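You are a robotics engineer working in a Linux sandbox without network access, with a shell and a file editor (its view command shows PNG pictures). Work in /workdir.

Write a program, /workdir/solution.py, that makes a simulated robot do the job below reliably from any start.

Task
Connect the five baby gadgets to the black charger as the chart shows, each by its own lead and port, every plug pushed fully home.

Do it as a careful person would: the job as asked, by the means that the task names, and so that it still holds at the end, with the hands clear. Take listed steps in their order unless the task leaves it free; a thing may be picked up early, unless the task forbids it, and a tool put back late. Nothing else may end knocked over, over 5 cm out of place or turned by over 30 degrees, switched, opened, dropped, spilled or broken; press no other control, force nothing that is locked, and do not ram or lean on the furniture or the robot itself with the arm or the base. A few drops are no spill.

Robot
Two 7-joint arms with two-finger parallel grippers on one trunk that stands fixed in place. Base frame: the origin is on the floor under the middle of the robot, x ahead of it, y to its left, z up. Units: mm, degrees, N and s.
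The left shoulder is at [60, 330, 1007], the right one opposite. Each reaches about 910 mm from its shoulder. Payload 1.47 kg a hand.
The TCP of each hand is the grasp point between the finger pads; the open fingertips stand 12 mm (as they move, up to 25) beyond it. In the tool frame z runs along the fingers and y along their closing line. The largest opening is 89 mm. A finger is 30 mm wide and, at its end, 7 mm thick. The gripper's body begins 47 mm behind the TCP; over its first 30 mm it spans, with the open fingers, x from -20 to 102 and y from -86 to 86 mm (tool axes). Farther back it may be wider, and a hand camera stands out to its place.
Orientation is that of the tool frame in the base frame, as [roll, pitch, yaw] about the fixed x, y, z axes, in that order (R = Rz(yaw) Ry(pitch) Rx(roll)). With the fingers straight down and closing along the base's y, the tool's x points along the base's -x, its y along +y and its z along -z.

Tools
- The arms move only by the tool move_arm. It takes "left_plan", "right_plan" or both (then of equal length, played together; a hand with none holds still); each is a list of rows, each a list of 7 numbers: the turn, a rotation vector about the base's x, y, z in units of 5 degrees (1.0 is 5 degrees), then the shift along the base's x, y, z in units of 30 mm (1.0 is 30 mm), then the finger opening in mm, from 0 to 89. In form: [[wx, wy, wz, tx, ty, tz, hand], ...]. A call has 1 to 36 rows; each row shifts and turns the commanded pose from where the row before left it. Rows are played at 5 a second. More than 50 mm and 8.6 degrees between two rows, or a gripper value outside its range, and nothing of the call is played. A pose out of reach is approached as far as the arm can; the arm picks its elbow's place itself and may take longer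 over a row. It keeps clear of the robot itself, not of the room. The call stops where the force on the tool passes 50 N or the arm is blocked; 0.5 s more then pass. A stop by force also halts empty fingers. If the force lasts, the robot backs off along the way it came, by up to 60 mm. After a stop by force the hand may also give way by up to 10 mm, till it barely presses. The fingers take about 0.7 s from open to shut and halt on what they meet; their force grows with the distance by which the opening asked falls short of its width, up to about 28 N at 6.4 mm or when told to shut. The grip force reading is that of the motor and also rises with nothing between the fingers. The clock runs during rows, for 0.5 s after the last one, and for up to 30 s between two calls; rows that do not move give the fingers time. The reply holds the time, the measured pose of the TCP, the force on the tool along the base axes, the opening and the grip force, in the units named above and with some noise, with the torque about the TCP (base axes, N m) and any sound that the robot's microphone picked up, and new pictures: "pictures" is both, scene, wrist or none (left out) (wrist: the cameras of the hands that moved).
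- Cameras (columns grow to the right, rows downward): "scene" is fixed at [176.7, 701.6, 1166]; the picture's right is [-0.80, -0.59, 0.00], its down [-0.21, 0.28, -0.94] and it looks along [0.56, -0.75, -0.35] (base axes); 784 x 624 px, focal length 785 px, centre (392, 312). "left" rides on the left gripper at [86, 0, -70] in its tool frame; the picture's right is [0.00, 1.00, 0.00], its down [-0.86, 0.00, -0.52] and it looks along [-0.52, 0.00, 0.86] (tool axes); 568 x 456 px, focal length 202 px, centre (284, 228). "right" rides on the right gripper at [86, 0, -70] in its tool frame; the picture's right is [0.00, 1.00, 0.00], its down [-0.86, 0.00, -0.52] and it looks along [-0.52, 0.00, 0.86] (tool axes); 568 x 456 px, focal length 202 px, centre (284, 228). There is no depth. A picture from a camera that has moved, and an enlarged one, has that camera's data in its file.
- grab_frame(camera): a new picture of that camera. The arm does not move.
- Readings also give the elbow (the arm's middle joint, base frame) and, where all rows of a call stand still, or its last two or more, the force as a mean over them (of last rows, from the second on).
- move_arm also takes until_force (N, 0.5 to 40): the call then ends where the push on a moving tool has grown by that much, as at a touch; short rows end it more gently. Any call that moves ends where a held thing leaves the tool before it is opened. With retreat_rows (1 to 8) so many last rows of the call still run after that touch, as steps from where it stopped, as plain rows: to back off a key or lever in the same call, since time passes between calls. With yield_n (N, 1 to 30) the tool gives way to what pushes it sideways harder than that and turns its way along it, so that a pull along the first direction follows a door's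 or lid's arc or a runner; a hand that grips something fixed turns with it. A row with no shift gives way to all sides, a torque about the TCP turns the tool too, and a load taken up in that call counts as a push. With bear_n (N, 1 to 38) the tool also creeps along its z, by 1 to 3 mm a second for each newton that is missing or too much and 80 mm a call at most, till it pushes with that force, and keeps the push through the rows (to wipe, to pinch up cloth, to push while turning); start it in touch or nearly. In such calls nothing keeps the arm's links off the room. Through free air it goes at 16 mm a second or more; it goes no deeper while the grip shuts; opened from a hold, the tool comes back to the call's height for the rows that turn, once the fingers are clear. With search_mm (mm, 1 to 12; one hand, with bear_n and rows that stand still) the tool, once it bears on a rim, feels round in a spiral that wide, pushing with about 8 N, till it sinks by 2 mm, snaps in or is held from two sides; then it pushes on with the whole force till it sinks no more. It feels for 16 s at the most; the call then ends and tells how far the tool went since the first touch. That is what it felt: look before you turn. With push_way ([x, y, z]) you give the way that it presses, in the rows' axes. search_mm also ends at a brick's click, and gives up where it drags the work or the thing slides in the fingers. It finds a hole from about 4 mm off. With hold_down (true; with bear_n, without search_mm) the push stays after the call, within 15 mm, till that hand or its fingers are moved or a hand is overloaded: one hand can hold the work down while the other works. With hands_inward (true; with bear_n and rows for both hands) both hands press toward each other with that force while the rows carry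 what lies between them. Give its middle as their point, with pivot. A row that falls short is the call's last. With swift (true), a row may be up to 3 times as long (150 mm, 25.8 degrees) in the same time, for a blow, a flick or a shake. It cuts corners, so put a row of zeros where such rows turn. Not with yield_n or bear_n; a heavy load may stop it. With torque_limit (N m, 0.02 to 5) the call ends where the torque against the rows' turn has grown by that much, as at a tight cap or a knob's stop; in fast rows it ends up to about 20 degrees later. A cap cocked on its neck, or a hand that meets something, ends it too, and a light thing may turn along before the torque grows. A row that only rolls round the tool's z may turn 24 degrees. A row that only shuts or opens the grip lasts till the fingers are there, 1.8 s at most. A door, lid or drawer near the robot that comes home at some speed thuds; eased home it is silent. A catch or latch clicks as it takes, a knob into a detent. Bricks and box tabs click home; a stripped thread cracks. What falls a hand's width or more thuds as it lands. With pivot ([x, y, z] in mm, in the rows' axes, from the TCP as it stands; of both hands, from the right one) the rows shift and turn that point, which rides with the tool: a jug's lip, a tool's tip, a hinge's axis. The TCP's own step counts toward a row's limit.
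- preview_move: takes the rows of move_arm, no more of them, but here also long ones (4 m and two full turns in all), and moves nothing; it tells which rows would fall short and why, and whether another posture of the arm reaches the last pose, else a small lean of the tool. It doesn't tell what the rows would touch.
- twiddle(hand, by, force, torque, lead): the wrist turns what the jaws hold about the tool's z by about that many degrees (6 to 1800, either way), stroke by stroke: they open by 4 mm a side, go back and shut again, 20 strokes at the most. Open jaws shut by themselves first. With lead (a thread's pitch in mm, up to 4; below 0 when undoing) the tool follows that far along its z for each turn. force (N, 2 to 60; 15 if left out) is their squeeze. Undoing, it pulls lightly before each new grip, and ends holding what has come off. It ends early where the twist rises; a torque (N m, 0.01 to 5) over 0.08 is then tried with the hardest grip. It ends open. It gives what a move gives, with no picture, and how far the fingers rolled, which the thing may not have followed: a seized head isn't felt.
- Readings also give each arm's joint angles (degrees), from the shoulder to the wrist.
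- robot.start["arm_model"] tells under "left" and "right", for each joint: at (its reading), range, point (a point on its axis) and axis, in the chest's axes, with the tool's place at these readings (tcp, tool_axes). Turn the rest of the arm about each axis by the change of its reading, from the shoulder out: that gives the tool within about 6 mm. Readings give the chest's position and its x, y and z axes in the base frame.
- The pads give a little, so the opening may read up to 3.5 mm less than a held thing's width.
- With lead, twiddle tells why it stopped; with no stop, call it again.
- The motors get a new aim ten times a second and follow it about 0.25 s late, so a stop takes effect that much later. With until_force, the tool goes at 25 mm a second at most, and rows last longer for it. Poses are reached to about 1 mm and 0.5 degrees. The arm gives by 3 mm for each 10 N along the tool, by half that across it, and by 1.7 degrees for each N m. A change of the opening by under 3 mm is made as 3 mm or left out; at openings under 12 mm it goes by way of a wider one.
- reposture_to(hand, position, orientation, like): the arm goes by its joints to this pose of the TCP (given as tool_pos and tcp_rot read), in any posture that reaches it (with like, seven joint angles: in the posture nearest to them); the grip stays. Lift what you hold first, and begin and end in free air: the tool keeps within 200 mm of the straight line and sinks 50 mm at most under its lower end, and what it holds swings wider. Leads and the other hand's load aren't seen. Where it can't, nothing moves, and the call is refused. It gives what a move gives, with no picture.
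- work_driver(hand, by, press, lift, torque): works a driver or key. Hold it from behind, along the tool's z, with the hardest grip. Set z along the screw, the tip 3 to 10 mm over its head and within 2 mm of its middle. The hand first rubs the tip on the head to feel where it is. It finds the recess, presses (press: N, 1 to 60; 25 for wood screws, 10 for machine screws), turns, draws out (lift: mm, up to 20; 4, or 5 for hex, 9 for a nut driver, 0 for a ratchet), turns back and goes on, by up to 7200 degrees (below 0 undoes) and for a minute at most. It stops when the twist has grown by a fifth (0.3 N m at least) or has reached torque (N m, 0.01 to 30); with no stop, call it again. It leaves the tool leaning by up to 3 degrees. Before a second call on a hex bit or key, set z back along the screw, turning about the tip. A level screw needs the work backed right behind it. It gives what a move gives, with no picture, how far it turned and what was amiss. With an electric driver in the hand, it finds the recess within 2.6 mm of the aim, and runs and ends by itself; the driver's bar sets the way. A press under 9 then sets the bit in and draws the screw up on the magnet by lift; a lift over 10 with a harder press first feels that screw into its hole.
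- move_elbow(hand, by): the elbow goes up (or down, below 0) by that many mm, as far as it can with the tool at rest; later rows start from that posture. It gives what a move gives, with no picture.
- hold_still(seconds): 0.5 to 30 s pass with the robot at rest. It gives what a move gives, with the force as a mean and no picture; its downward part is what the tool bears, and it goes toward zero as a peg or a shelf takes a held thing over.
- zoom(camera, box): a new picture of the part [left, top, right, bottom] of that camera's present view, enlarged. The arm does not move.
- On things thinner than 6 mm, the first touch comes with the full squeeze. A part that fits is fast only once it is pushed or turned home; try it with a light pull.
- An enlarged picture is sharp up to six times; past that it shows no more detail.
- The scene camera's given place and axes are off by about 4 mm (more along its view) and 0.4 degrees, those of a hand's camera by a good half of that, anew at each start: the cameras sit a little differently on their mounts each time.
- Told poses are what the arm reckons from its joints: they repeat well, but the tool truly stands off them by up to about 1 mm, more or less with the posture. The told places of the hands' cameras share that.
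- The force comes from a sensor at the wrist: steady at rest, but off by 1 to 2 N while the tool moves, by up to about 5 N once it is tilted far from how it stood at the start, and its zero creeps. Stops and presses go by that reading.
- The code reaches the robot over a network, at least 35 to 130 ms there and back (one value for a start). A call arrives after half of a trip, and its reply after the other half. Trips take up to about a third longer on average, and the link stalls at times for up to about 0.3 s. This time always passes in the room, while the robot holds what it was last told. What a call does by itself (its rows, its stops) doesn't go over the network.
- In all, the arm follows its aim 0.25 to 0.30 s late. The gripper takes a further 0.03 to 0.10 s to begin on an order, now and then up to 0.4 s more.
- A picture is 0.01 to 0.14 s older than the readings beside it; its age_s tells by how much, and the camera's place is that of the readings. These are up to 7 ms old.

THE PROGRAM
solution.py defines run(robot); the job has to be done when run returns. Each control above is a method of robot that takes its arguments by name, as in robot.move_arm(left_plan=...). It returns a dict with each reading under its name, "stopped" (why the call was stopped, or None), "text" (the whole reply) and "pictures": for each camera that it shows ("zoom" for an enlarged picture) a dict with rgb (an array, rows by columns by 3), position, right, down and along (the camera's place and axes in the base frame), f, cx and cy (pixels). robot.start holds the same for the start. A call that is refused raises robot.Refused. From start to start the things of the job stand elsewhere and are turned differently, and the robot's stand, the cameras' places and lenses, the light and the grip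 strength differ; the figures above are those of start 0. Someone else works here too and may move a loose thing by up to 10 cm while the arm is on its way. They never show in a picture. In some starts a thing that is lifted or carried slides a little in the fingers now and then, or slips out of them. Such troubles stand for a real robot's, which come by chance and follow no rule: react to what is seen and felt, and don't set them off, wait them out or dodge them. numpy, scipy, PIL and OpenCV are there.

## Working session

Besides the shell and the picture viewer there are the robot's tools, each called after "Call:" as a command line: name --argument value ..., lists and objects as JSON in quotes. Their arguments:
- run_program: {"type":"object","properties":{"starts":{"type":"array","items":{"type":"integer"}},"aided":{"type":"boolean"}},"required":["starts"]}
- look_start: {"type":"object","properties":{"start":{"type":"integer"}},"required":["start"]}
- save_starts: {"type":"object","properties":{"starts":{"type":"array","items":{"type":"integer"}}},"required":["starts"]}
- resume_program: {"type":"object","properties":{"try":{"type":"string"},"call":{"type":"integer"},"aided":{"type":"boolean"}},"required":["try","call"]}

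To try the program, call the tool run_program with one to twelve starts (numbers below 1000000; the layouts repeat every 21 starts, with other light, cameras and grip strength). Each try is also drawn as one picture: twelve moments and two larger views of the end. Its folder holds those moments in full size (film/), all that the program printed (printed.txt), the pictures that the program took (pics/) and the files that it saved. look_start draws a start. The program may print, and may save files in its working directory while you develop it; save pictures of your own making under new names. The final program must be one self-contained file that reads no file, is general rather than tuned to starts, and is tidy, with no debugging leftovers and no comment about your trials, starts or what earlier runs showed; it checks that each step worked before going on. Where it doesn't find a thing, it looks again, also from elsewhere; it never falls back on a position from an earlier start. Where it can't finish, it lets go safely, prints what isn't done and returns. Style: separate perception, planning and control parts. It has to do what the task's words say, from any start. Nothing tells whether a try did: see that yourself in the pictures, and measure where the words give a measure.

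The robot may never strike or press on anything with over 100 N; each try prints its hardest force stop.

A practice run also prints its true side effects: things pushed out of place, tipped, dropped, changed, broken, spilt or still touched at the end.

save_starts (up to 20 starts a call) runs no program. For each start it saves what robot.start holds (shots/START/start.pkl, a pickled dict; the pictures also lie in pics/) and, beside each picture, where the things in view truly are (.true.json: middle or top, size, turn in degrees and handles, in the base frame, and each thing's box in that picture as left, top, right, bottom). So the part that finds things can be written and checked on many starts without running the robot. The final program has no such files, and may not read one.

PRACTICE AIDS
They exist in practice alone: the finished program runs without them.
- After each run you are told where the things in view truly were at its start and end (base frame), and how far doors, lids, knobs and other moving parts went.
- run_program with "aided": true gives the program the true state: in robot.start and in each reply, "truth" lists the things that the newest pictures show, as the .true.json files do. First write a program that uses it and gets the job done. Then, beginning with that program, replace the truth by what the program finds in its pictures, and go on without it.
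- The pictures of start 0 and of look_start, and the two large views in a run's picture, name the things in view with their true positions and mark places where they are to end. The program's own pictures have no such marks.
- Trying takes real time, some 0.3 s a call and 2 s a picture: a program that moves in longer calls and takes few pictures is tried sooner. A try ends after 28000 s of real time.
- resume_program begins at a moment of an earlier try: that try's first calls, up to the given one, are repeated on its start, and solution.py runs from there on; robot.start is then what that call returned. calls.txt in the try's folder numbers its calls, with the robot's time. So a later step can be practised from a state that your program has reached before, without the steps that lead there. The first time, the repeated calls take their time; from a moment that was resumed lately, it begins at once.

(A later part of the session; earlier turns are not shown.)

```bash
cd /workdir && cat src/p4_control.py
```

```text
# ---------------------------------------------------------------------------------------------
# Control
# ---------------------------------------------------------------------------------------------

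# The most that a row shifts and turns.
BRISK, CAREFUL, SLOW, CREEP = (42, 8.2), (24, 7), (5, 3), (2, 1)
ROUGH_PREVIEW = (120, 45)
ROWS_PER_CALL = 36
# N for each mm that the arm is held back, along a plug and across it.
STIFFNESS_ALONG, STIFFNESS_ACROSS = 2.2, 4.0
# A harder push makes a plug slide in the fingers.
HARDEST_GRIPPED_PUSH = 32.0
HARDEST_SHOVE = 43.0
# A harder pull on a cord moves the things that it is wound round or plugged into.
HARDEST_TUG = 4.0
# Aside and up from where a socket seems to be.
PROBES = ((0, 0), (0, 0.7), (0, -0.7), (0.8, 0.3), (-0.8, 0.3), (0, 1.5), (0, -1.5), (1.6, 0), (-1.6, 0))


def rows_between(start, end, opening, count):
    frames = [frame(*pose) for pose in np.linspace(start, end, count + 1)]
    return [[*(Rotation.from_matrix(b[:3, :3] @ a[:3, :3].T).as_rotvec(degrees=True) / 5).tolist(),
             *((b[:3, 3] - a[:3, 3]) / 30).tolist(), float(opening)] for a, b in zip(frames, frames[1:])]


def row_count(start, end, pace):
    change = np.subtract(end, start)
    return int(max(1, np.ceil(np.linalg.norm(change[:3]) / pace[0]), np.ceil(np.abs(change[3:]).sum() / pace[1])))


def rows_in_step(paths, pace):
    """{arm: rows} that take the arms of {arm: path} through their poses together."""
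    plans = {arm: [] for arm in paths}
    for legs in zip(*(zip([arm.pose, *path], path) for arm, path in paths.items())):
        count = max(row_count(start, end, pace) for start, end in legs)
        for arm, (start, end) in zip(paths, legs):
            plans[arm] += rows_between(start, end, arm.opening, count)
    return plans


def play(plans, **options):
    """Plays the rows of {arm: rows} together, in as many calls as they take."""
    robot = next(iter(plans)).robot
    for first in range(0, max(map(len, plans.values())), ROWS_PER_CALL):
        parts = {f"{arm.name}_plan": rows[first:first + ROWS_PER_CALL] for arm, rows in plans.items()}
        try:
            reply = robot.move_arm(**parts, **options)
        except robot.Refused as refusal:
            raise Setback(f"a move was refused ({refusal})") from refusal
        for arm in plans:
            arm.reply = reply
            arm.heard_snap |= "snap" in reply["text"]
        if reply["stopped"]:
            break


def can_follow(paths):
    """Whether the arms of {arm: path} reach all of their poses."""
    robot = next(iter(paths)).robot
    plans = {f"{arm.name}_plan": rows for arm, rows in rows_in_step(paths, ROUGH_PREVIEW).items()}
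    try:
        text = robot.preview_move(**plans)["text"]
    except robot.Refused as refusal:
        note("  preview refused", refusal)  #DEV
        return False
    if "fall short" in text: note("  preview", text[:260])  #DEV
    return "fall short" not in text


def move_together(goals, settle=0):
    """Moves each arm of {arm: pose} at once; gives the arms that did not arrive."""
    plans = rows_in_step({arm: [goal] for arm, goal in goals.items()}, BRISK)
    play({arm: rows + arm.still_rows(settle) for arm, rows in plans.items()})
    return [arm for arm, goal in goals.items() if not arm.arrived(goal)]


def carry(paths):
    """Moves what the hands of {arm: path} hold, and gives way if its lead catches on anything."""
    widths = {arm: arm.width for arm in paths}
    for poses in zip(*paths.values()):
        goals, starts = dict(zip(paths, poses)), {arm: arm.pose for arm in paths}
        for last in (False, True):
            play(rows_in_step({arm: [goal] for arm, goal in goals.items()}, CAREFUL), until_force=HARDEST_TUG)
            caught = [arm for arm, goal in goals.items() if not arm.ran_to(goal)]
            for arm in caught: note("  carry stopped", arm.pose, arm.read("ft_force"), arm.width, arm.reply["stopped"])  #DEV
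            if any(arm.width < 0.6 * width for arm, width in widths.items()):
                raise Setback("it slipped out of the fingers")
            if not caught:
                break
            if last:
                for arm, start in starts.items():
                    back = start - arm.pose
                    arm.press(arm.pose + back * min(30 / max(np.linalg.norm(back[:3]), 1), 1))
                raise Caught("its lead caught on something")


class Arm:
    """One arm with its gripper and camera. Its pose is the one that it was last told to hold."""

    def __init__(self, robot, name):
        self.robot, self.name = robot, name
        self.side = 1 if name == "left" else -1
        self.correction = np.eye(4)
        self.opening = WIDE_OPEN
        self.reply = robot.start
        self.heard_snap = False
        self.table_touches = []
        self.pose = np.zeros(6)
        self.take_bearing()

    def read(self, quantity):
        return np.array(self.reply[f"{self.name}_{quantity}"], float)

    def measured(self, near_yaw):
        matrix = frame(*self.read("tool_pos"))
        matrix[:3, :3] = Rotation.from_euler("xyz", self.read("tcp_rot"), degrees=True).as_matrix() @ TOOL_TO_HAND
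        return pose_of(matrix, near_yaw)

    def take_bearing(self):
        """Sets the pose from the readings, with the yaw counted as the last joint is wound."""
        self.pose = self.measured(self.side * (self.read("joint angles")[6] + 180))

    @property
    def width(self):
        return float(self.read("grip_width"))

    @property
    def is_contorted(self):
        first, second, third = self.read("joint angles")[:3]
        return second < 0 or max(abs(first), abs(third)) > 100

    def rows(self, path, pace):
        return rows_in_step({self: path}, pace)[self]

    def still_rows(self, count):
        return [[0.0] * 6 + [float(self.opening)]] * count

    def ran_to(self, goal):
        """Takes over the outcome of rows that lead to the goal; tells whether all were played."""
        if self.reply["stopped"]:
            self.take_bearing()
            return False
        self.pose = np.array(goal, float)
        return True

    def arrived(self, goal, within=15):
        """As ran_to, for a hand in free air, whose readings then set the reckoned pose right."""
        error = self.measured(goal[3]) - goal
        if self.reply["stopped"] or np.abs(error).max() > 2.5: note("  short", self.name, np.array(goal), error, str(self.reply["stopped"])[:90], self.read("ft_force"), self.read("joint angles"))  #DEV
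        if not self.ran_to(goal):
            return False
        self.pose += error * (1.0 if np.abs(error).max() > 2 else 0.5)
        return np.abs(error[:3]).max() < within and np.abs(error[3:]).max() < max(6, 0.4 * within)

    def move(self, *path, pace=BRISK, opening=None, settle=0, within=15):
        """Moves through free air."""
        self.opening = self.opening if opening is None else opening
        for _ in range(2):
            play({self: self.rows(path, pace) + self.still_rows(settle)})
            if self.arrived(path[-1], within):
                return
            # The robot also stops when empty fingers part from a thing that both of them touched.
            if "held thing" not in str(self.reply["stopped"]):
                break
        raise Setback(f"the {self.name} hand did not get where it should")

    def press(self, *path, pace=SLOW):
        """Moves where something may hold the hand back by a few millimetres."""
        play({self: self.rows(path, pace)})
        if not self.ran_to(path[-1]):
            note("  press stopped", self.reply["stopped"])  #DEV
            raise Setback(f"the {self.name} hand was stopped")

    def feel(self, *path, force, pace):
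        """Moves along the path till something pushes back; tells whether anything did."""
        play({self: self.rows(path, pace)}, until_force=force)
        return not self.ran_to(path[-1])

    def grip(self, opening):
        self.opening = opening
        play({self: self.still_rows(2)})

    def close(self, width):
        """Shuts the fingers on a thing of that width; a leaning hand sinks so that they stay low."""
        lower = shifted(self.pose, z=-(self.opening - width) / 2 * abs(np.sin(np.radians(self.pose[5]))))
        self.opening = 0
        self.press(self.pose, lower, lower)

    def land(self, grasp, spare_cords):
        """Lowers the open fingers on either side of a plug or a cord till they touch the table.

        With spare_cords they then rise above any cord that they would otherwise jam as they close.
        """
        self.move(raised(grasp.pose, 30), opening=grasp.opening, pace=CAREFUL)
        self.move(raised(grasp.pose, 16), pace=CAREFUL, within=3)
        touched = self.feel(raised(grasp.pose, -4), force=3, pace=CREEP)
        floor = np.median([0.5, *self.table_touches])
        height = self.read("tool_pos")[2] - grasp.pose[2] if touched else floor
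        note("  touch", touched, height, floor, self.read("ft_force"), grasp)  #DEV
        if height > floor + CORD_THICKNESS + 1.5:
            raise Setback("the fingers came down on something")
        if not grasp.over_cord and height < floor + 2.5:
            self.table_touches.append(height)
        if grasp.over_cord and spare_cords:
            height = max(height, floor + CORD_THICKNESS - 0.3)
        self.press(shifted(grasp.pose, z=height + 0.5), pace=CREEP)

    def reposture(self, pose):
        """Goes to the pose by the joints, into the plain posture with the elbow up; tells whether it could."""
        hand = frame(*pose)
        wrist = transform(hand, (0, 0, WRIST_BEHIND_HAND))[:2] - SHOULDER * [1, self.side]
        inward = -self.side * np.degrees(np.arctan2(wrist[1], wrist[0]))
        like = [inward + 10, 20, -10, 105, 0, 55, np.clip(self.side * pose[3] + inward - 180, -170, 170)]
        orientation = Rotation.from_matrix(hand[:3, :3] @ TOOL_TO_HAND).as_euler("xyz", degrees=True)
        try:
            self.reply = self.robot.reposture_to(hand=self.name, position=[float(v) for v in pose[:3]],
                                                 orientation=orientation.tolist(), like=[float(v) for v in like])
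        except self.robot.Refused as refusal:
            note("  reposture refused", refusal)  #DEV
            return False
        note("  reposture", self.name, self.read("joint angles"), self.reply["t"])  #DEV
        self.take_bearing()
        return True

    def look(self, point=None, zoom=1.0):
        """A picture from the hand's camera, enlarged about a point of the room."""
        if point is None:
            picture = self.robot.grab_frame(camera=self.name)["pictures"][self.name]
        else:
            whole = self.robot.start["pictures"][self.name]
            camera = frame(*self.pose) @ self.correction @ CAMERA_MOUNT
            middle = View(None, camera, None, whole["f"], np.array([whole["cx"], whole["cy"]])).project(point)
            half = PICTURE_SIZE / zoom / 2
            middle = np.clip(middle, half, PICTURE_SIZE - half)
            box = [int(round(edge)) for edge in (*(middle - half), *(middle + half))]
            picture = self.robot.zoom(camera=self.name, box=box)["pictures"]["zoom"]
        return View.from_picture(picture, self.correction)


class Hold:
    """A plug between an arm's fingers."""

    def __init__(self, arm, colour, shape, in_hand):
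        self.arm, self.colour, self.shape, self.in_hand = arm, colour, shape, in_hand

    @property
    def plug(self):
        return pose_of(frame(*self.arm.pose) @ frame(*self.in_hand), self.arm.pose[3])

    @property
    def fingertip(self):
        """The fingers' front corner, in the plug's frame."""
        return transform(np.linalg.inv(frame(*self.in_hand)), (FINGER_HALF_WIDTH, 0, -FINGER_REACH))

    @property
    def sticks_out(self):
        """How far the plug's body stands out ahead of the fingers."""
        return PLUG_LENGTH / 2 - self.fingertip[0]

    @property
    def is_sound(self):
        """Whether the plug sits well enough in the fingers to be pushed home."""
        lean = -self.in_hand[4] - GRASP_TILT[self.shape.size]
        return 1.5 < self.sticks_out < 12 and self.in_hand[2] > -FINGER_REACH - 3.5 and -5 < lean < 14

    def hand_for(self, plug_frame, near_yaw):
        return pose_of(plug_frame @ np.linalg.inv(frame(*self.in_hand)), near_yaw)

    def measure(self, view):
        """Finds the plug's pose in the hand from a picture; tells whether that is clear and about as before."""
        excess = self.arm.width - self.shape.width
        if not -1.5 < excess < 3:
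            note("  width", self.arm.width)  #DEV
            raise Setback("the fingers are not closed on the plug alone")
        square = excess < 0.3
        expected = self.in_hand * (1, 0, 1, 0, 1, not square)
        self.in_hand, support = fit_held_plug(view, self.colour, self.shape, expected, square)
        note("  held", self.arm.width, "was", expected, "is", self.in_hand, support); dump("held", view=view, colour=self.colour, shape=self.shape, was=expected, pose=self.in_hand, width=self.arm.width)  #DEV
        if support < 0.35:
            raise Setback("the plug can't be made out between the fingers")
        return support > 0.75 and np.linalg.norm((self.in_hand - expected)[:3]) < 1.8


class Insertion:
    """Pushes a held plug into the socket ahead of it, in steps that give way to the sides."""

    def __init__(self, hold, tip_length):
        self.hold, self.arm, self.tip_length = hold, hold.arm, tip_length
        self.unloaded = self.arm.read("ft_force")
        self.rim = None
        self.stretched = False
        self.arm.heard_snap = False

    @property
    def push(self):
        return self.unloaded[0] - self.arm.read("ft_force")[0]

    @property
    def side_load(self):
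        return self.arm.read("ft_force")[1:] - self.unloaded[1:]

    @property
    def progress(self):
        return self.arm.read("tool_pos")[0]

    def step(self, ahead):
        load = self.side_load * (self.push > 1.5)
        give = np.sign(load) * np.clip((np.abs(load) - 0.7) / STIFFNESS_ACROSS, 0, 1)
        self.arm.press(shifted(self.arm.pose, ahead, *give))
        self.stretched = "out of reach" in self.arm.reply["text"]
        if self.stretched:
            self.arm.pose = shifted(self.arm.measured(self.arm.pose[3]), x=self.push / STIFFNESS_ALONG)
        self.trace.append(f"{self.progress % 100:.1f}/{self.push:.0f}/{self.side_load[0]:.0f},{self.side_load[1]:.0f}" + "*" * self.arm.heard_snap)  #DEV

    def advance(self, force, travel):
        """Steps on till the push has that force, the hand has gone that far or the plug snaps in."""
        end = self.progress + travel
        self.trace = []  #DEV
        for _ in range(30):
            if self.push > force or self.progress > end or self.arm.heard_snap:
                break
            self.step(2.2)
            if self.stretched:
                note("  stretched")  #DEV
                break
        note("  adv", force, *self.trace); self.trace = []  #DEV

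    def ease(self, force):
        """Takes the strain out of the arm, but for that push."""
        self.arm.press(shifted(self.arm.measured(self.arm.pose[3]), x=force / STIFFNESS_ALONG))
        self.trace.append(f"e{self.progress % 100:.1f}/{self.push:.0f}/{self.side_load[0]:.0f},{self.side_load[1]:.0f}")  #DEV

    def find_opening(self):
        """Sets the tip on the socket, here and there round the aim; tells whether it has sunk in."""
        aim = self.arm.pose
        for aside, up in PROBES:
            if aside or up:
                note("  feel", aside, up)  #DEV
                self.ease(0)
                self.arm.press(shifted(aim, y=aside, z=up), shifted(aim, y=aside, z=up))
            self.advance(1.5, 14)
            self.rim = self.progress
            self.advance(12, 1.0)
            if self.progress > self.rim + 0.8 or self.arm.heard_snap:
                return True
        return False

    def push_on(self, force, travel):
        """Pushes till the plug snaps in and goes no farther; tells whether it did."""
        self.advance(force, travel)
        for _ in range(4 * self.arm.heard_snap):
            before = self.progress
            if self.push < force + 3:
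                self.step(1.8)
            if self.progress - before < 0.3:
                break
        self.ease(1)
        note("  push", self.arm.heard_snap, "", *self.trace, self.arm.width)  #DEV
        return self.arm.heard_snap

    def is_stuck(self):
        """Whether a light pull finds the plug held by the socket."""
        self.ease(-5)
        stuck = self.push < -1.5
        self.ease(0)
        note("  stuck", stuck, *self.trace)  #DEV
        return stuck

    def regrip(self):
        """Lets a plug that is part of the way in line up with its socket; tells whether it is held again."""
        arm, width = self.arm, self.hold.shape.width
        arm.grip(width + 6)
        arm.press(shifted(arm.pose, x=min(self.rim + 0.5 * self.tip_length - arm.pose[0], 0)))
        arm.grip(0)
        note("  again", arm.width)  #DEV
        return arm.width > width - 2

    def shove(self):
        """Lets go of a plug that is part of the way in, and pushes it on from behind."""
        arm = self.arm
        arm.grip(arm.width + 8)
        arm.press(shifted(arm.pose, x=-PLUG_LENGTH - 9, z=-1 - self.hold.fingertip[2]))
        arm.grip(SLEEVE_THICKNESS + 2)
        return self.push_on(HARDEST_SHOVE, 30)

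    def run(self):
        """Pushes the plug in; tells whether the socket has it now. Only a snap says that it is fully home."""
        if not self.find_opening():
            return False
        if self.push_on(HARDEST_GRIPPED_PUSH, self.tip_length + 20):
            return True
        if not self.is_stuck():
            return False
        for _ in range(3):
            if not self.regrip():
                raise Setback("it came out of its socket")
            if self.push_on(HARDEST_GRIPPED_PUSH, self.tip_length + 20):
                return True
        self.shove()
        return True
```

```bash
cd /workdir && sed -n 300,350p src/p3_planning.py; cat src/devtail.py build.py ed.py x2.py
```

```text
    def as_it_lies(self, lead):
        home = [end for end in lead.ends if end.home]
        cord = self.table_map.points(lead.colour)
        cord = cord[self.bench.depth(cord) > HANGING_DEPTH - 20] if len(home) == 2 else cord
        parts = [(cord, 14, 1.0) if home else (cord, 11, 0.35),
                 ([self.places[end] for end in lead.ends if end in self.places], 25, 1.0),
                 *((hanging_leg(end), 20, 1.5) for end in home)]
        return Obstacle(parts, lead.loop() if len(home) == 2 else None)

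    def remoteness(self, places):
        """The trouble of places at the table's edge or too far aside for the cameras."""
        return (ramp(self.bench.depth(places), TABLE_DEPTH - 15, 15)
                + ramp(np.abs(places[..., 1] - self.bench.middle), 470, 40))

    def awkwardness(self, lead, places):
        """The trouble of taking hold at places, whatever the other leads do."""
        depth = self.bench.depth(places)
        return (np.minimum(ramp(-depth, -44, 12), 1.5) + ramp(-depth, -64, 150) + self.remoteness(places)
                + sum(0.7 * nearness(places, [bad], 12) for bad in lead.bad_places))

    def entanglement(self, lead, other, crossings):
        """The trouble of moving a lead along the table while it lies under the other one, or on it."""
        return (2.0 * (other in self.open) * crossings.get((other, lead), 0)
                + 0.7 * (not lead.is_tied) * crossings.get((lead, other), 0))

    def trouble(self, lead, places, now, crossings):
        """For candidate places of a lead's loose plugs: a function that, given the leads that are closed
        before it, tells the trouble of beginning with either end."""
        others = [other for other in now if other is not lead]
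        own, by_other = {}, {}
        for first, place in places.items():
            second = lead.other(first)
            picks = [(first, place, places.get(second, bend(second)))]
            own[first] = 0.0
            if second in places:
                offset = places[second] - bend(first)
                distance = np.linalg.norm(offset, axis=1)
                trailed = bend(first) + offset * np.minimum(lead.tether / distance, 1)[:, None]
                picks.append((second, trailed, bend(first)))
                # A slack cord pushes the loose plug about, and a taut one trails it past the others.
                own[first] = (np.minimum(ramp(lead.tether - distance, 25, 110), 0.7)
                              + ramp(distance, lead.tether, 1000))
            own[first] += sum(self.awkwardness(lead, at) for _, at, _ in picks)
            for other in others:
                loose, closed = (
                    sum(obstacle.crowding(at) + obstacle.snag(at, anchor, end.seat) for end, at, anchor in picks)
                    for obstacle in (now[other], self.closed.get(other, now[other])))
                by_other[first, other] = loose + self.entanglement(lead, other, crossings), closed
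        delay = 0.3 * lead.is_tied
        return lambda before: {first: own[first] + delay * len(before)


import pickle as _pk, io as _io, sys as _sys, base64 as _b64, traceback as _tb
np.set_printoptions(suppress=True, linewidth=250, precision=1)
CAP = 1300
_S = dict(n=0, calls=0, t=0)
def _plain(o):
    if isinstance(o, (list, tuple)): return [_plain(x) for x in o]
    if isinstance(o, dict): return {k: _plain(v) for k, v in o.items()}
    if isinstance(o, View): return dict(_c='View', **{**vars(o), 'rgb': cv2.imencode('.png', o.rgb, [cv2.IMWRITE_PNG_COMPRESSION, 1])[1]})
    if hasattr(o, '__dataclass_fields__'): return dict(_c=type(o).__name__, **_plain(vars(o)))
    return o
def note(*a):
    with open('log.txt', 'a') as f: print(f"[{_S['calls']} {_S['t']:.0f}s]", *[round(x, 2) if isinstance(x, float) else x for x in a], file=f)
def mark(s): note('  @', s)
def dump(name, **k):
    _S['n'] += 1; _pk.dump(_plain(k), open('d%03d_%s.pkl' % (_S['n'], name), 'wb')); note('    dump', _S['n'], name)
def extra(r): return [x for x in r['text'].split('\n') if not x.startswith(('left_', 'right_', 'chest', 't:'))]
def _state(job):
    ix = lambda k: [i for i, s in enumerate(job.bench.sockets) if s is k][0]
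    return dict(corr={s: a.correction.tolist() for s, a in job.arms.items()}, table=float(job.bench.table), sockets=[(s.position.tolist(), s.kind) for s in job.bench.sockets],
                leads=[(l.colour, float(l.length), [(c.size, ix(c.socket), c.home) for c in l.ends]) for l in job.leads])
def checkpoint(job):
    with open('states.txt', 'a') as f: print(_S['calls'], repr(_state(job)), file=f)
    note('== checkpoint')
    if _S['t'] > CAP: raise SystemError('time cap')
def restore(job):
    if RESUME is None: return False
    for s, c in RESUME['corr'].items(): job.arms[s].correction = np.array(c)
    job.bench = Bench(RESUME['table'], [Socket(np.array(p), k) for p, k in RESUME['sockets']]); so = job.bench.sockets
    job.leads = [Lead(c, tuple(Connection(c, z, so[i], h, h) for z, i, h in ends), n) for c, n, ends in RESUME['leads']]
    return True
class _Proxy:
    def __init__(s, r): s._r = r; s.start = dict(r.start); s.Refused = r.Refused
    def __getattr__(s, n):
        f = getattr(s._r, n)
        def g(**k):
            try: r = f(**k)
            finally: _S['calls'] += 1
            _S['t'] = r.get('t', _S['t']) or _S['t']
            if 'heard' in r.get('text', '') and 'heard: snap\n' not in r['text']+'\n': note('  HEARD', [x for x in r['text'].split('\n') if 'heard' in x])
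            return r
        return g
_run = run
_print = print
def print(*a, **k):
    if 'file' not in k: note('PRINT', *a)
    _print(*a, **k)
def run(robot):
    p = _Proxy(robot)
    if RESUME is not None:
        p.start['pictures'] = {h: dict(f=202.2, cx=284.0, cy=228.0) for h in ('left', 'right')}
        if 'left_tool_pos' not in p.start: p.start.update({k: v for k, v in robot.hold_still(seconds=0.5).items() if k != 'pictures'})
    try: _run(p)
    except SystemError: note('PRINT time cap')
    except Exception:
        note(_tb.format_exc()); raise
import sys,glob,re
core=''.join(open(f).read() for f in sorted(glob.glob('src/p[0-9]*.py')))
a=sys.argv[1:]
if a and a[0]=='final':
    out=''.join(l for l in core.splitlines(True) if not l.rstrip().endswith('#DEV'))
    out=re.sub(r'(?m)^( *)\S.*  #DEV (.*)$',r'\1\2',out)
    assert 'DEV' not in out and 'note(' not in out and 'dump(' not in out
else:
    res='None'
    if len(a)>=2:
        res=[l for l in open(f'runs/{a[0]}/states.txt') if l.split()[0]==a[1]][0].split(' ',1)[1]
    out=core+open('src/devtail.py').read()+f'\nRESUME={res}\n'
    if len(a)>=3: out+=open(a[2]).read()
compile(out,'solution.py','exec'); open('solution.py','w').write(out); print(len(out.splitlines()),'lines')
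def edit(p,*pairs):
    s=open('src/'+p).read()
    for a,b in zip(pairs[::2],pairs[1::2]):
        assert s.count(a)==1,(p,s.count(a),a[:70]); s=s.replace(a,b)
    open('src/'+p,'w').write(s)
def between(p,a,b,new):
    s=open('src/'+p).read(); i=s.index(a); j=s.index(b,i) if b else len(s)
    open('src/'+p,'w').write(s[:i]+new+s[j:])
exec(open('dev.py').read())
ims=[];lb=[]
import re
for run in sorted(glob.glob('runs/02[18]*')):
    last=None
    for l in open(run+'/log.txt'):
        if 'dump' in l and 'survey' in l: last=int(l.split()[-2])
        if '] pick ' in l: pick=l.split()
        if 'lay down' in l:
            old=np.array(re.findall(r'-?\d+\.\d*',l.split('down')[1]),float)
            d=D(run[5:],last); b=d['bench']; face=b.face(b.middle)
            for ld in d['leads']:
                for e in ld.ends: e.socket=min(b.sockets,key=lambda s:np.linalg.norm(s.position-e.socket.position))
            m=TableMap(d['views'],b.table,(face-260,b.middle-560),(face-4,b.middle+560))
            S={e:s for ld in d['leads'] for e,s in match_plugs(ld,m).items()}
            P={e:p for ld in d['leads'] for e,p in plug_places(ld,S,m).items()}
            F=Forecast(d['leads'],P,m,b); ld=[x for x in d['leads'] if x.colour==pick[4]][0]; e=[x for x in ld.ends if x.size==pick[3]][0]
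            new=F.staging_poses(ld,S[e].pose,e.socket)[0]
            a=np.ascontiguousarray(np.clip(m.rgb[...,::-1],0,255).astype(np.uint8))
            for p,c in ((old,(0,0,0)),(new,(255,255,255))): cv2.circle(a,tuple((p[:2]-m.origin)[::-1].astype(int)),8,c,2)
            ims.append(a[:,120:-120][::-1,::-1].copy()); lb.append(f'{run[14:]} {pick[3]} {pick[4]}')
mont(ims,2,'v/a.png',0.8,lb)
```

```bash
cd /workdir && cat src/p0_geometry.py src/p1_perception.py
```

```text
"""Connects five gadgets to a charger, each by the lead and the port that the chart names.

Units are mm, degrees and N. A pose is (x, y, z, yaw, tilt, roll). In a hand's own frame x points
the way a held plug points, y along the closing line and z up the fingers; in a plug's own frame
x points to its metal tip and z up.
"""
from dataclasses import dataclass, field
from functools import cache, reduce
from itertools import permutations, product

import cv2
import numpy as np
from scipy.optimize import least_squares, linear_sum_assignment
from scipy.spatial import cKDTree
from scipy.spatial.transform import Rotation


# ---------------------------------------------------------------------------------------------
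# Geometry and dimensions
# ---------------------------------------------------------------------------------------------

TOOL_TO_HAND = np.diag([-1.0, 1.0, -1.0])
CAMERA_MOUNT = np.array([[0.0, 0.8563, 0.5165, -85.5],
                         [1.0, 0.0, 0.0, 0.0],
                         [0.0, 0.5165, -0.8563, 70.0],
                         [0.0, 0.0, 0.0, 1.0]])
PICTURE_SIZE = np.array([568, 456])
WIDE_OPEN = 89.0
FINGER_REACH = 24.7
FINGER_HALF_WIDTH = 15.0
FINGER_THICKNESS = 7.0

PLUG_LENGTH = 28.0
PLUG_THICKNESS = 12.0
PLUG_WIDTH = {"large": 18.0, "small": 14.0}
PLUG_ROUNDING = 1.8
CORD_THICKNESS = 4.0
SLEEVE_THICKNESS = 7.2
SOCKET_HEIGHT = 37.0
PORT_PITCH = 38.0
SOCKET_SIZE = {"port": (13.0, 5.5), "flat": (9.0, 3.4), "round": (6.3, 6.3)}
TIP_LENGTH = {"port": 9.0, "flat": 6.5, "round": 10.0}


@dataclass(frozen=True)
class Shape:
    """A plug's body, as it lies."""
    size: str
    on_side: bool = False

    @property
    def width(self):
        return PLUG_THICKNESS if self.on_side else PLUG_WIDTH[self.size]

    @property
    def height(self):
        return PLUG_WIDTH[self.size] if self.on_side else PLUG_THICKNESS


class Setback(Exception):
    """A step did not work out; the job may try it again."""


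class OutOfReach(Setback):
    """Neither arm can follow a path."""


class Caught(Setback):
    """A lead has caught on something, which it may have moved."""


def frame(x=0.0, y=0.0, z=0.0, yaw=0.0, tilt=0.0, roll=0.0):
    matrix = np.eye(4)
    matrix[:3, :3] = Rotation.from_euler("ZXY", [yaw, roll, -tilt], degrees=True).as_matrix()
    matrix[:3, 3] = x, y, z
    return matrix


def unwrap(angle, near, period=360.0):
    return near + (angle - near + period / 2) % period - period / 2


def pose_of(matrix, near_yaw=0.0):
    yaw, roll, pitch = Rotation.from_matrix(matrix[:3, :3]).as_euler("ZXY", degrees=True)
    return np.array([*matrix[:3, 3], unwrap(yaw, near_yaw), -pitch, roll])


def shifted(pose, x=0.0, y=0.0, z=0.0, yaw=0.0, tilt=0.0, roll=0.0):
    return np.asarray(pose, float) + [x, y, z, yaw, tilt, roll]


def advanced(pose, ahead, up=0.0):
    """The pose, moved level along its own heading, and up."""
    return shifted(pose, *(ahead * frame(yaw=pose[3])[:2, 0]), up)


def transform(matrix, points):
    return np.asarray(points, float) @ matrix[:3, :3].T + matrix[:3, 3]


def unit(vectors):
    return vectors / np.linalg.norm(vectors, axis=-1, keepdims=True)


def disc(diameter):
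    size = int(diameter) // 2 * 2 + 1
    return cv2.getStructuringElement(cv2.MORPH_ELLIPSE, (size, size))


# ---------------------------------------------------------------------------------------------
# Perception: pictures and outlines
# ---------------------------------------------------------------------------------------------

# Hue, half width of the hue window, least saturation.
LEAD_COLOURS = {"yellow": (52, 16, 0.58), "red": (2, 14, 0.53), "green": (114, 30, 0.30),
                "blue": (214, 24, 0.27), "purple": (290, 40, 0.25)}
# Mixes of red, green and blue that are high on a lead of that colour and low on all around it.
COLOUR_CONTRAST = {"yellow": (0.1, 0.9, -1.0), "red": (1.0, -1.0, 0.0), "green": (-0.8, 1.0, -0.2),
                   "blue": (-0.8, -0.2, 1.0), "purple": (0.2, -1.0, 0.8)}


@dataclass
class View:
    """A picture with the frames of its camera and of the hand that carries it."""
    rgb: np.ndarray
    camera: np.ndarray
    hand: np.ndarray
    focal: float
    centre: np.ndarray

    @classmethod
    def from_picture(cls, picture, correction):
        told = np.eye(4)
        axes = np.column_stack([picture["right"], picture["down"], picture["along"]])
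        told[:3, :3] = Rotation.from_matrix(axes).as_matrix()
        told[:3, 3] = picture["position"]
        hand = told @ np.linalg.inv(CAMERA_MOUNT)
        return cls(np.asarray(picture["rgb"]), hand @ correction @ CAMERA_MOUNT, hand,
                   float(picture["f"]), np.array([picture["cx"], picture["cy"]], float))

    @property
    def eye(self):
        return self.camera[:3, 3]

    def from_hand(self):
        """The same view, in the hand's own frame."""
        return View(self.rgb, np.linalg.inv(self.hand) @ self.camera, np.eye(4), self.focal, self.centre)

    def depth(self, points):
        return (np.asarray(points, float) - self.eye) @ self.camera[:3, 2]

    def project(self, points):
        local = (np.asarray(points, float) - self.eye) @ self.camera[:3, :3]
        return self.centre + self.focal * local[..., :2] / np.maximum(local[..., 2:], 1.0)

    def shows(self, points, margin=2):
        pixels = self.project(points)
        return np.all((pixels > margin) & (pixels < PICTURE_SIZE - margin), axis=-1)

    def ray(self, pixels):
        slopes = (np.asarray(pixels, float) - self.centre) / self.focal
        return slopes @ self.camera[:3, :2].T + self.camera[:3, 2]

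    def on_plane(self, pixels, axis, level):
        """Where the pixels' rays meet the plane on which the given coordinate equals level."""
        rays = self.ray(pixels)
        return self.eye + rays * ((level - self.eye[axis]) / rays[..., axis])[..., None]

    def smooth(self, sigma=0.9):
        return cv2.GaussianBlur(self.rgb.astype(np.float32), (0, 0), sigma)


def sample(image, pixels):
    spots = (pixels - 0.5).astype(np.float32)
    return cv2.remap(image, spots[..., 0], spots[..., 1], cv2.INTER_LINEAR, borderMode=cv2.BORDER_REPLICATE)


def triangulate(sightings):
    """The point nearest to the rays of (view, pixel) pairs."""
    across = [np.eye(3) - np.outer(ray, ray) for ray in (unit(v.ray(pixel)) for v, pixel in sightings)]
    return np.linalg.solve(sum(across), sum(a @ v.eye for a, (v, _) in zip(across, sightings)))


def colour_masks(rgb, leniency=1.0):
    hue, saturation, value = cv2.split(cv2.cvtColor(rgb.astype(np.float32) / 255, cv2.COLOR_RGB2HSV))
    masks = {}
    for colour, (middle, window, least) in LEAD_COLOURS.items():
        masks[colour] = ((np.abs(unwrap(hue, middle) - middle) < window) & (saturation > least * leniency)
                         & (saturation * value > 0.2 * least * leniency))
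    return masks


def colour_field(view, colour):
    """An image that steps down at the outline of a plug of that colour."""
    rgb = view.smooth(1.2)
    return rgb @ np.float32(COLOUR_CONTRAST[colour]) / (0.5 * rgb.max(axis=2) + 50)


def darkness_field(view):
    return -np.log(view.smooth(1.2).max(axis=2) + 40)


def match_edges(view, image, points, tangents, outward, reach):
    """Looks across each model edge for the image's steepest step down, within reach (mm)."""
    pixels = view.project(points)
    along = unit(view.project(points + 0.1 * tangents) - pixels)
    normals = np.stack([-along[:, 1], along[:, 0]], axis=1)
    normals *= np.sign(np.sum((view.project(points + 0.1 * outward) - pixels) * normals, axis=1))[:, None]
    scale = view.focal / view.depth(points)
    offsets = np.linspace(-reach, reach, 81)[None, :] * scale[:, None]
    profiles = sample(image, pixels[:, None] + normals[:, None] * offsets[..., None])
    drop = -np.gradient(profiles, axis=1) / (offsets[:, 1:2] - offsets[:, :1])
    best = np.argmax(drop * (1 - 0.4 * np.linspace(-1, 1, 81) ** 2), axis=1)
    rows = np.arange(len(best))
    strength = drop[rows, best] * (view.shows(points, 4) & (best > 0) & (best < 80))
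    weights = np.clip(strength / max(0.5 * np.percentile(strength, 80), 0.008) - 0.25, 0, 1)
    return pixels + normals * offsets[rows, best][:, None], normals / scale[:, None], weights


def fit_outline(edges_from, views, images, pose, spread, reaches, start=None):
    """Fits a rigid body's pose to its outline in the views, staying within about spread of pose.

    edges_from(eye) gives the body's outline as seen from there, in the body's frame. Returns the
    pose and the share of the outline that the pictures bear out.
    """
    expected = np.asarray(pose, float)
    pose = expected if start is None else start
    for reach in reaches:
        body = frame(*pose)
        matches = []
        for view, image in zip(views, images):
            points, tangents, outward = edges_from(transform(np.linalg.inv(body), view.eye))
            matches.append((view, points, *match_edges(view, image, transform(body, points),
                                                       tangents @ body[:3, :3].T, outward @ body[:3, :3].T, reach)))

        def gaps(candidate):
            moved = frame(*candidate)
            return np.concatenate([np.sum((view.project(transform(moved, points)) - found) * normals, axis=1)
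                                   for view, points, found, normals, _ in matches])

        weights = np.concatenate([match[-1] for match in matches])
        for _ in range(4):
            gap = gaps(pose)
            trust = weights / (1 + (gap / (0.2 * reach)) ** 2) / 0.4 ** 2
            slope = np.column_stack([(gaps(pose + step) - gap) / 0.01 for step in 0.01 * np.eye(6)])
            prior = 1 / np.asarray(spread, float) ** 2
            pose = pose - np.linalg.solve(slope.T @ (slope * trust[:, None]) + np.diag(prior),
                                          slope.T @ (trust * gap) + prior * (pose - expected))
    return pose, float(np.mean(np.exp(-(gaps(pose) / 0.35) ** 2) * (weights > 0.2)))


def points_along(segments, count):
    """Spreads points over (start, end, outward) segments; gives them with tangents and outward ways."""
    start, end, outward = (np.repeat(np.array(part, float), count, axis=0) for part in zip(*segments))
    share = np.tile((np.arange(count) + 0.5) / count, len(segments))[:, None]
    return start + share * (end - start), unit(end - start), outward


def finger_outline(opening):
    """The edges that the two wide open fingers show to their own camera."""
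    segments = []
    for side in (1, -1):
        pad, end = side * opening / 2, -10.4
        back = pad + side * FINGER_THICKNESS
        segments += [((-15, pad + 3 * side, end), (-15, pad + 6 * side, end), (0, 0, -1)),
                     ((-15, back, end + 7), (-15, back, end + 1), (0, side, 0)),
                     ((10, pad, end - 1), (-11, pad, end - 1), (0, -side, 0)),
                     ((15.4, pad, end + 28), (15.4, pad, end + 7), (0, -side, 0))]
    return lambda eye: points_along(segments, 12)


def plug_outline(shape):
    """The outline of a plug's body, a box with rounded edges."""
    half = np.array([PLUG_LENGTH, shape.width, shape.height]) / 2 - PLUG_ROUNDING

    def edges_from(eye):
        segments = []
        for axis, run in enumerate(np.eye(3)):
            first, second = np.eye(3)[[(axis + 1) % 3, (axis + 2) % 3]]
            for a, b in ((first, second), (first, -second), (-first, second), (-first, -second)):
                middle = (a + b) * half
                for normal in unit(np.cross(run, middle - eye)) * np.array([[1], [-1]]):
                    if normal @ a >= 0 and normal @ b >= 0:
                        centre = middle + PLUG_ROUNDING * normal
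                        segments.append((centre - run * half, centre + run * half, normal))
        return points_along(segments, 16)
    return edges_from


def held_outline(shape):
    """The front and rear edges of a gripped plug; its sides blur with their images in the pads."""
    def edges_from(eye):
        points, tangents, outward = plug_outline(shape)(eye)
        clear = (np.abs(tangents[:, 1]) > 0.9) & ((points[:, 0] > 0) | (np.abs(points[:, 1]) > SLEEVE_THICKNESS / 2))
        return points[clear], tangents[clear], outward[clear]
    return edges_from


def socket_outline(kind):
    """The rim of a socket's opening, in a frame whose x runs into it."""
    wide, high = np.array(SOCKET_SIZE[kind]) / 2
    if kind == "round":
        turn = np.radians(np.arange(0, 361, 30))
        corners = np.column_stack([0 * turn, wide * np.cos(turn), high * np.sin(turn)])
    else:
        corners = np.array([(0, wide, high), (0, -wide, high), (0, -wide, -high), (0, wide, -high), (0, wide, high)])
    segments = [(a, b, unit(a + b)) for a, b in zip(corners, corners[1:])]
    return lambda eye: points_along(segments, 48 // len(segments))


def camera_correction(view, opening):
    """How a hand's camera sits off its told place, from the fingers in its picture; None if unclear."""
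    view = view.from_hand()
    image = darkness_field(view)
    fits = []
    for start in sorted(product((0, 5, -5), (0, 3, -3, 6, -6), (0, 4, -4, 8, -8)), key=np.linalg.norm):
        fits.append(fit_outline(finger_outline(opening), [view], [image], np.zeros(6), (4, 3, 4, 0.2, 0.05, 0.2),
                                (3, 2, 1, 0.8), start=np.array([*start, 0, 0, 0.0])))
        if fits[-1][1] > 0.85:
            break
    pose, support = max(fits, key=lambda fit: fit[1])
    note("  fingers", len(fits), support)  #DEV
    return np.linalg.inv(frame(*pose)) if support > 0.66 else None
```

```bash
cd /workdir && cat src/p2_scene.py
```

```text
# ---------------------------------------------------------------------------------------------
# Perception: leads and plugs
# ---------------------------------------------------------------------------------------------

WOOD = np.float32([150, 126, 90])


@dataclass
class Sighting:
    """A plug as it lies on the table."""
    colour: str
    pose: np.ndarray
    breadth: float


class TableMap:
    """Where each lead lies, from above, at one cell a millimetre."""

    def __init__(self, views, table, low, high):
        self.table = table
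        self.origin = np.array(low, float)
        xs, ys = np.meshgrid(np.arange(low[0], high[0]), np.arange(low[1], high[1]), indexing="ij")
        points = np.stack([xs, ys, np.full(xs.shape, table + 5.0)], axis=-1)
        distance = np.array([np.where(view.shows(points), view.depth(points) / view.focal
                                      * np.linalg.norm(points - view.eye, axis=-1), np.inf) for view in views])
        self.views, self.source = views, distance.argmin(axis=0)
        self.rgb = np.zeros((*xs.shape, 3), np.float32)
        for index, view in enumerate(views):
            part = (self.source == index) & np.isfinite(distance[index])
            if part.any():
                blur = max(0.5, 0.4 * view.focal / (view.eye[2] - table))
                colours = sample(view.smooth(blur), view.project(points))[part]
                self.rgb[part] = colours * WOOD / np.median(colours, axis=0)
        self.masks = colour_masks(self.rgb)
        for colour, mask in self.masks.items():
            _, labels, stats, _ = cv2.connectedComponentsWithStats(mask.astype(np.uint8))
            self.masks[colour] = mask & (stats[:, cv2.CC_STAT_AREA] > 20)[labels]

    def points(self, colour):
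        return np.argwhere(self.masks[colour]) + self.origin

    def cord_near(self, colour, point):
        """The middle and the yaw of the piece of bare cord next to a point; None if there is none."""
        points = self.points(colour)
        distances = np.linalg.norm(points - point, axis=1)
        if distances.min(initial=np.inf) > 15:
            return None
        piece = points[np.linalg.norm(points - points[distances.argmin()], axis=1) < 15]
        if len(piece) < 40:
            return None
        spread, axes = np.linalg.eigh(np.cov(piece.T))
        return (piece.mean(axis=0), np.degrees(np.arctan2(axes[1, 1], axes[0, 1]))) if spread[0] < 7 else None

    def lying_on(self, colour):
        """The colours of the leads that lie across this one, and so hide pieces of it."""
        count, labels = cv2.connectedComponents(self.masks[colour].astype(np.uint8))
        pieces = [np.argwhere(labels == label) for label in range(1, count)]
        others = {c: cv2.dilate(mask.astype(np.uint8), disc(5)) for c, mask in self.masks.items() if c != colour}
        found = set()
        while len(pieces) > 1:
            joined = pieces.pop()
            links = [cKDTree(joined).query(piece) for piece in pieces]
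            nearest = np.argmin([gaps.min() for gaps, _ in links])
            gaps, ends = links[nearest]
            gap = np.linspace(pieces[nearest][gaps.argmin()], joined[ends[gaps.argmin()]], 12).round().astype(int)
            found |= {other for other, mask in others.items() if mask[tuple(gap.T)].mean() > 0.4}
            pieces[nearest] = np.concatenate([pieces[nearest], joined])
        return found

    def slack(self, colour, first, last):
        """How much longer a lead is, at the least, than the straight line between its plugs."""
        span, (x, y) = np.linalg.norm(last - first), unit(last - first)
        along, aside = ((self.points(colour) - first) @ [(x, -y), (y, x)]).T
        course = [(at, np.median(aside[np.abs(along - at) < 5])) for at in np.linspace(0, span, int(span / 20) + 2)
                  if np.sum(np.abs(along - at) < 5) > 15]
        steps = np.diff(np.reshape(course, (-1, 2)), axis=0)
        return np.sum(np.linalg.norm(steps, axis=1) - steps[:, 0])

    def shadows(self, sighting, point):
        """Whether the sighting is where a thing held up at that point shows in the map."""
        return any(np.linalg.norm(view.on_plane(view.project(point), 2, self.table + 5)[:2] - sighting.pose[:2]) < 18
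                   for view in self.views if view.shows(point))

    def shows(self, colour, point):
        """Whether any of the pictures has that colour at a point of the room."""
        return any(colour_masks(sample(view.smooth(1.5), view.project(point)[None, None]), 0.8)[colour].any()
                   for view in self.views if view.shows(point))

    def cover(self, mask, centre, yaw, along, across):
        """The share of a rectangle, given in axes at centre turned by yaw, that the mask covers."""
        u, v = np.meshgrid(np.arange(*along), np.arange(*across))
        cells = transform(frame(*centre, 0, yaw), np.stack([u, v, 0 * u], axis=-1))[..., :2] - self.origin
        return float(cv2.remap(mask.astype(np.float32), cells[..., 1].astype(np.float32),
                               cells[..., 0].astype(np.float32), cv2.INTER_LINEAR).mean())

    def plugs(self, colour):
        """Every plug of that colour: a stout patch with a cord at one end."""
        mask = self.masks[colour]
        others = np.any([m for c, m in self.masks.items() if c != colour], axis=0)
        bridged = cv2.morphologyEx(mask.astype(np.uint8), cv2.MORPH_CLOSE, disc(15)) > 0
        solid = cv2.morphologyEx((mask | (bridged & others)).astype(np.uint8), cv2.MORPH_CLOSE, disc(3))
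        for contour in cv2.findContours(solid, cv2.RETR_CCOMP, cv2.CHAIN_APPROX_SIMPLE)[0]:
            if cv2.contourArea(contour) < 450:
                cv2.drawContours(solid, [contour], -1, 1, -1)
        count, labels, stats, _ = cv2.connectedComponentsWithStats(cv2.morphologyEx(solid, cv2.MORPH_OPEN, disc(11)))
        found = []
        for label in range(1, count):
            if not 200 < stats[label, cv2.CC_STAT_AREA] < 1300:
                continue
            cells = np.argwhere(labels == label)
            spread, axes = np.linalg.eigh(np.cov(cells.T))
            centre = cells.mean(axis=0) + self.origin
            yaw = np.degrees(np.arctan2(axes[1, 1], axes[0, 1]))
            half = np.sqrt(3 * spread[1])
            if self.cover(solid, centre, yaw, (half + 4, half + 22), (-7, 8)) > \
                    self.cover(solid, centre, yaw, (-half - 22, -half - 4), (-7, 8)):
                yaw += 180
            pose = np.array([*centre, self.table + PLUG_THICKNESS / 2, unwrap(yaw, 0), 0, 0])
            found.append(Sighting(colour, pose, np.sqrt(12 * spread[0])))
        return found

    def plug_near(self, colour, point):
        return next((plug for plug in self.plugs(colour) if np.linalg.norm(plug.pose[:2] - point[:2]) < 25), None)


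def table_height(left, right):
    """The level at which the leads in two pictures, taken side by side, fall on one another."""
    masks = [colour_masks(view.smooth(0.6)) for view in (left, right)]
    levels = np.arange(right.eye[2] - 520, right.eye[2] - 200)
    agreement = np.zeros(len(levels))
    for colour in LEAD_COLOURS:
        stout = [cv2.GaussianBlur(mask[colour].astype(np.float32), (0, 0), 2.0) ** 2 for mask in masks]
        rows, columns = np.nonzero(stout[0] > 0.1)
        pixels = np.column_stack([columns, rows])[None] + 0.5
        for index, level in enumerate(levels if len(rows) else ()):
            points = left.on_plane(pixels, 2, level)
            agreement[index] += np.sum(stout[0][rows, columns] * right.shows(points)
                                       * sample(stout[1], right.project(points)))
    return levels[agreement.argmax()] - PLUG_THICKNESS / 2 if agreement.max() > 20 else None


def fit_lying_plug(views, sighting, sizes):
    """The shape and exact pose of a plug near the sighting, and how well the pictures bear it out."""
    images = [colour_field(view, sighting.colour) for view in views]
    x, y, z, yaw, _, _ = sighting.pose
    fits = []
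    for shape in (Shape(size, on_side) for size in sizes for on_side in (False, True)):
        resting = (x, y, z + (shape.height - PLUG_THICKNESS) / 2, yaw, 0, 0)
        fits.append((shape, *fit_outline(plug_outline(shape), views, images, resting,
                                         (8, 8, 1.5, 15, 3, 6), (5, 3, 2, 1.2, 0.8))))
    note("  fits", *[f"{u:.2f} {s.size[0]}{int(s.on_side)} {p.round(1).tolist()}" for s, p, u in sorted(fits, key=lambda fit: -fit[2])[:2]])  #DEV
    return max(fits, key=lambda fit: fit[2] - 0.05 * fit[0].on_side)


def fit_held_plug(view, colour, shape, expected, square):
    """A gripped plug's pose in the hand, and how well the picture bears it out."""
    views, images = [view.from_hand()], [colour_field(view, colour)]
    fits = []
    for nod, spread in ((0, 2), (8, 5), (-8, 5), (16, 5), (-16, 5)):
        fits.append(fit_outline(held_outline(shape), views, images, shifted(expected, tilt=nod),
                                (1, 0.05, 1, 0.1, spread, 1 if square else 6), (3, 1.5, 1, 0.7)))
        if fits[-1][1] > 0.85:
            break
    return max(fits, key=lambda fit: fit[1])


def lies_across(view, colour, shape, pose):
    """Whether another lead hides part of a plug, and so lies on top of it."""
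    corners = np.array([(x, y, z) for x in (-0.4, 0.6) for y in (-0.35, 0.35) for z in (0, 0.4)])
    corners = transform(frame(*pose), corners * (PLUG_LENGTH, shape.width, shape.height))
    inside = np.zeros(view.rgb.shape[:2], np.uint8)
    cv2.fillConvexPoly(inside, cv2.convexHull(view.project(corners).astype(np.int32)), 1)
    others = np.any([mask for c, mask in colour_masks(view.smooth(1.5)).items() if c != colour], axis=0)
    return others[inside > 0].sum() > 0.06 * inside.sum()


# ---------------------------------------------------------------------------------------------
# Perception: sockets, labels and the chart
# ---------------------------------------------------------------------------------------------

@dataclass(eq=False)
class Socket:
    position: np.ndarray
    kind: str
    label: np.ndarray = None


def dark_spots(view, table):
    """Small dark patches on a plain ground that would be the size of a socket at its height."""
    value = view.smooth(0.7).max(axis=2)
    scale = view.focal / (view.eye[2] - table) / 1.25
    ground = cv2.morphologyEx(value, cv2.MORPH_CLOSE, np.ones((int(11 * scale) | 1,) * 2, np.uint8))
    darkness = 1 - value / np.maximum(ground, 1)
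    dark = ((darkness > 0.4) & (ground > 50)).astype(np.uint8)
    count, labels, stats, centres = cv2.connectedComponentsWithStats(dark)
    spots = []
    for label in range(1, count):
        left, top, wide, high, area = stats[label]
        point = view.on_plane(centres[label] + 0.5, 2, table + SOCKET_HEIGHT)
        scale = view.focal / max(view.depth(point), 1)
        rim = int(2.5 * scale) + 2
        if min(left, top) < rim or left + wide + rim > value.shape[1] or top + high + rim > value.shape[0]:
            continue
        if not (4.5 < wide / scale < 17 and 1.2 < high / scale < 10 and area > 0.5 * wide * high):
            continue
        box = np.s_[top - rim:top + high + rim, left - rim:left + wide + rim]
        own = (labels[box] == label).astype(np.uint8)
        ring = cv2.dilate(own, disc(2 * rim)) > cv2.dilate(own, disc(rim))
        if np.mean(darkness[box][ring] > 0.3) < 0.04:
            spots.append((centres[label] + 0.5, point, wide / scale, high / scale))
    return spots


def find_sockets(views, table):
    """The sockets that two or more of the views agree on, from the robot's left to its right."""
    spots = [(view, *spot) for view in views for spot in dark_spots(view, table)]
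    sockets = []
    while spots:
        near = [np.linalg.norm(spot[2] - spots[0][2]) < 10 for spot in spots]
        group = [spot for spot, close in zip(spots, near) if close]
        spots = [spot for spot, close in zip(spots, near) if not close]
        if np.ptp([spot[0].eye[1] for spot in group]) < 50:
            continue
        position = triangulate([spot[:2] for spot in group])
        view, _, _, wide, high = min(group, key=lambda spot: abs(spot[0].eye[1] - position[1]))
        kind = "round" if wide < 2.2 * high else "port" if wide > 11.6 else "flat"
        if abs(position[2] - table - SOCKET_HEIGHT) < 7 and wide < SOCKET_SIZE[kind][0] + 3:
            sockets.append(Socket(position, kind, face_text(view, position)))
    return sorted(sockets, key=lambda socket: -socket.position[1])


def refine_socket(view, socket, yaw):
    """The socket's exact place on its gadget's face, or None if the picture doesn't show it near there."""
    image = darkness_field(view)
    fits = []
    for up, aside in product((0, -4, -8), (0, 4, -4, 8, -8, 12, -12)):
        expected = (*(socket.position + (0, aside, up)), yaw, 0, 0)
        fits.append(fit_outline(socket_outline(socket.kind), [view], [image], expected,
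                                (0.05, 3, 2, 0.05, 0.05, 0.05), (2.5, 1.5, 0.8, 0.6)))
        if fits[-1][1] > 0.85:
            break
    pose, support = max(fits, key=lambda fit: fit[1])
    note("  socket", len(fits), pose[:3] - socket.position, support)  #DEV
    # Its height can't have changed: if it seems lower, then the gadget stands nearer.
    height = np.clip(pose[2], socket.position[2] - 1.5, socket.position[2] + 1.5)
    return view.on_plane(view.project(pose[:3]), 2, height) if support > 0.78 else None


def ink_of(picture):
    """How strongly each pixel belongs to dark writing."""
    grey = picture.max(axis=2)
    return 1 - grey / np.maximum(cv2.morphologyEx(grey, cv2.MORPH_CLOSE, np.ones((15, 15), np.uint8)), 1)


def cropped_word(ink):
    strokes = np.abs(np.diff(ink, axis=1)).sum(axis=1)
    rows = np.flatnonzero(strokes >= 0.45 * strokes.max())
    peaks = ink[rows[0]:rows[-1] + 1].max(axis=0)
    columns = np.flatnonzero(peaks >= 0.55 * np.percentile(peaks, 80))
    return ink[max(rows[0] - 4, 0):rows[-1] + 5, columns[0]:columns[-1] + 1]


def face_text(view, position):
    """The strip of a gadget's face that bears its name."""
    across, up = np.meshgrid(np.arange(48, -48, -0.3), np.arange(34, 9, -0.3))
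    return ink_of(sample(view.smooth(0.5), view.project(position + np.stack([0 * up, across, up], axis=-1))))


def word_likeness(word, strip):
    """How well a word from the chart matches somewhere on a strip, at whatever size."""
    scores = [0.0]
    for width in np.arange(0.6, 0.92, 0.008) * strip.shape[1]:
        for stretch in (0.85, 1.0, 1.15):
            height = min(stretch * width * word.shape[0] / word.shape[1], strip.shape[0])
            template = cv2.resize(word, (int(width), max(int(height), 1)))
            scores.append(cv2.matchTemplate(strip, template, cv2.TM_CCOEFF_NORMED).max())
    return max(scores)


def white_balanced(rgb):
    """The picture, with the bright half of its middle made neutral."""
    rows, columns, _ = np.array(rgb.shape) // 3
    middle = rgb[rows:-rows, columns:-columns].reshape(-1, 3)
    return rgb * 200 / np.median(middle[middle.min(axis=1) >= np.median(middle.min(axis=1))], axis=0)


def chart_bars(rgb):
    """(colour, pixels) of the leads that are drawn on the chart, one below the other; None if unclear."""
    hue, saturation, value = cv2.split(cv2.cvtColor(rgb.astype(np.float32) / 255, cv2.COLOR_RGB2HSV))
    paper = (saturation < 0.33) & (value > 0.47)
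    _, labels, stats, _ = cv2.connectedComponentsWithStats(np.uint8((saturation > 0.34) & (value > 0.25)))
    bars = []
    for label in np.flatnonzero((stats[:, 2] > 50) & (stats[:, 2] > 4 * stats[:, 3])):
        own = (labels == label).astype(np.uint8)
        if label and paper[cv2.dilate(own, disc(9)) > cv2.dilate(own, disc(5))].mean() > 0.8:
            bars.append(label)
    if len(bars) < len(LEAD_COLOURS):
        return None
    spans = stats[bars][:, (0, 2)]
    bars = np.array(bars)[np.argsort(np.abs(spans - np.median(spans, axis=0)).sum(axis=1))[:len(LEAD_COLOURS)]]
    mismatch = np.array([[np.median(np.abs(unwrap(hue[labels == bar], middle) - middle)) for bar in bars]
                         for middle, _, _ in LEAD_COLOURS.values()])
    rows, columns = linear_sum_assignment(mismatch)
    if mismatch[rows, columns].max() > 30:
        return None
    return [(colour, np.argwhere(labels == bar)[:, ::-1] + 0.5) for colour, bar in zip(LEAD_COLOURS, bars[columns])]


def read_chart(view):
    """The chart's rows from the top: each lead's colour and its gadget's name. None if unclear."""
    rgb = white_balanced(view.smooth(0.6))
    bars = []
    for colour, pixels in chart_bars(rgb) or ():
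        first, last = pixels[:, 0].min(), pixels[:, 0].max()
        ends = [(end, pixels[np.abs(pixels[:, 0] - end) < 0.08 * (last - first), 1].mean()) for end in (last, first)]
        bars.append((colour, ends))
    if not bars:
        return None
    # The hand cameras ride upside down, so the chart's top row is the picture's lowest.
    bars.sort(key=lambda bar: -bar[1][0][1])
    flat = np.float32([(end, 0.27 * row) for row in range(len(bars)) for end in (0, 1)])
    seen = np.float32([end for _, ends in bars for end in ends])
    homography, _ = cv2.findHomography(flat, seen)
    if homography is None or np.abs(cv2.perspectiveTransform(flat[None], homography) - seen).max() > 4:
        return None
    rows = []
    for row, (colour, _) in enumerate(bars):
        patch = np.stack(np.meshgrid(np.arange(1.03, 2.09, 0.004), 0.27 * row + np.arange(-0.15, 0.06, 0.004)), -1)
        rows.append((colour, cropped_word(ink_of(sample(rgb, cv2.perspectiveTransform(patch, homography))))))
    return rows
```

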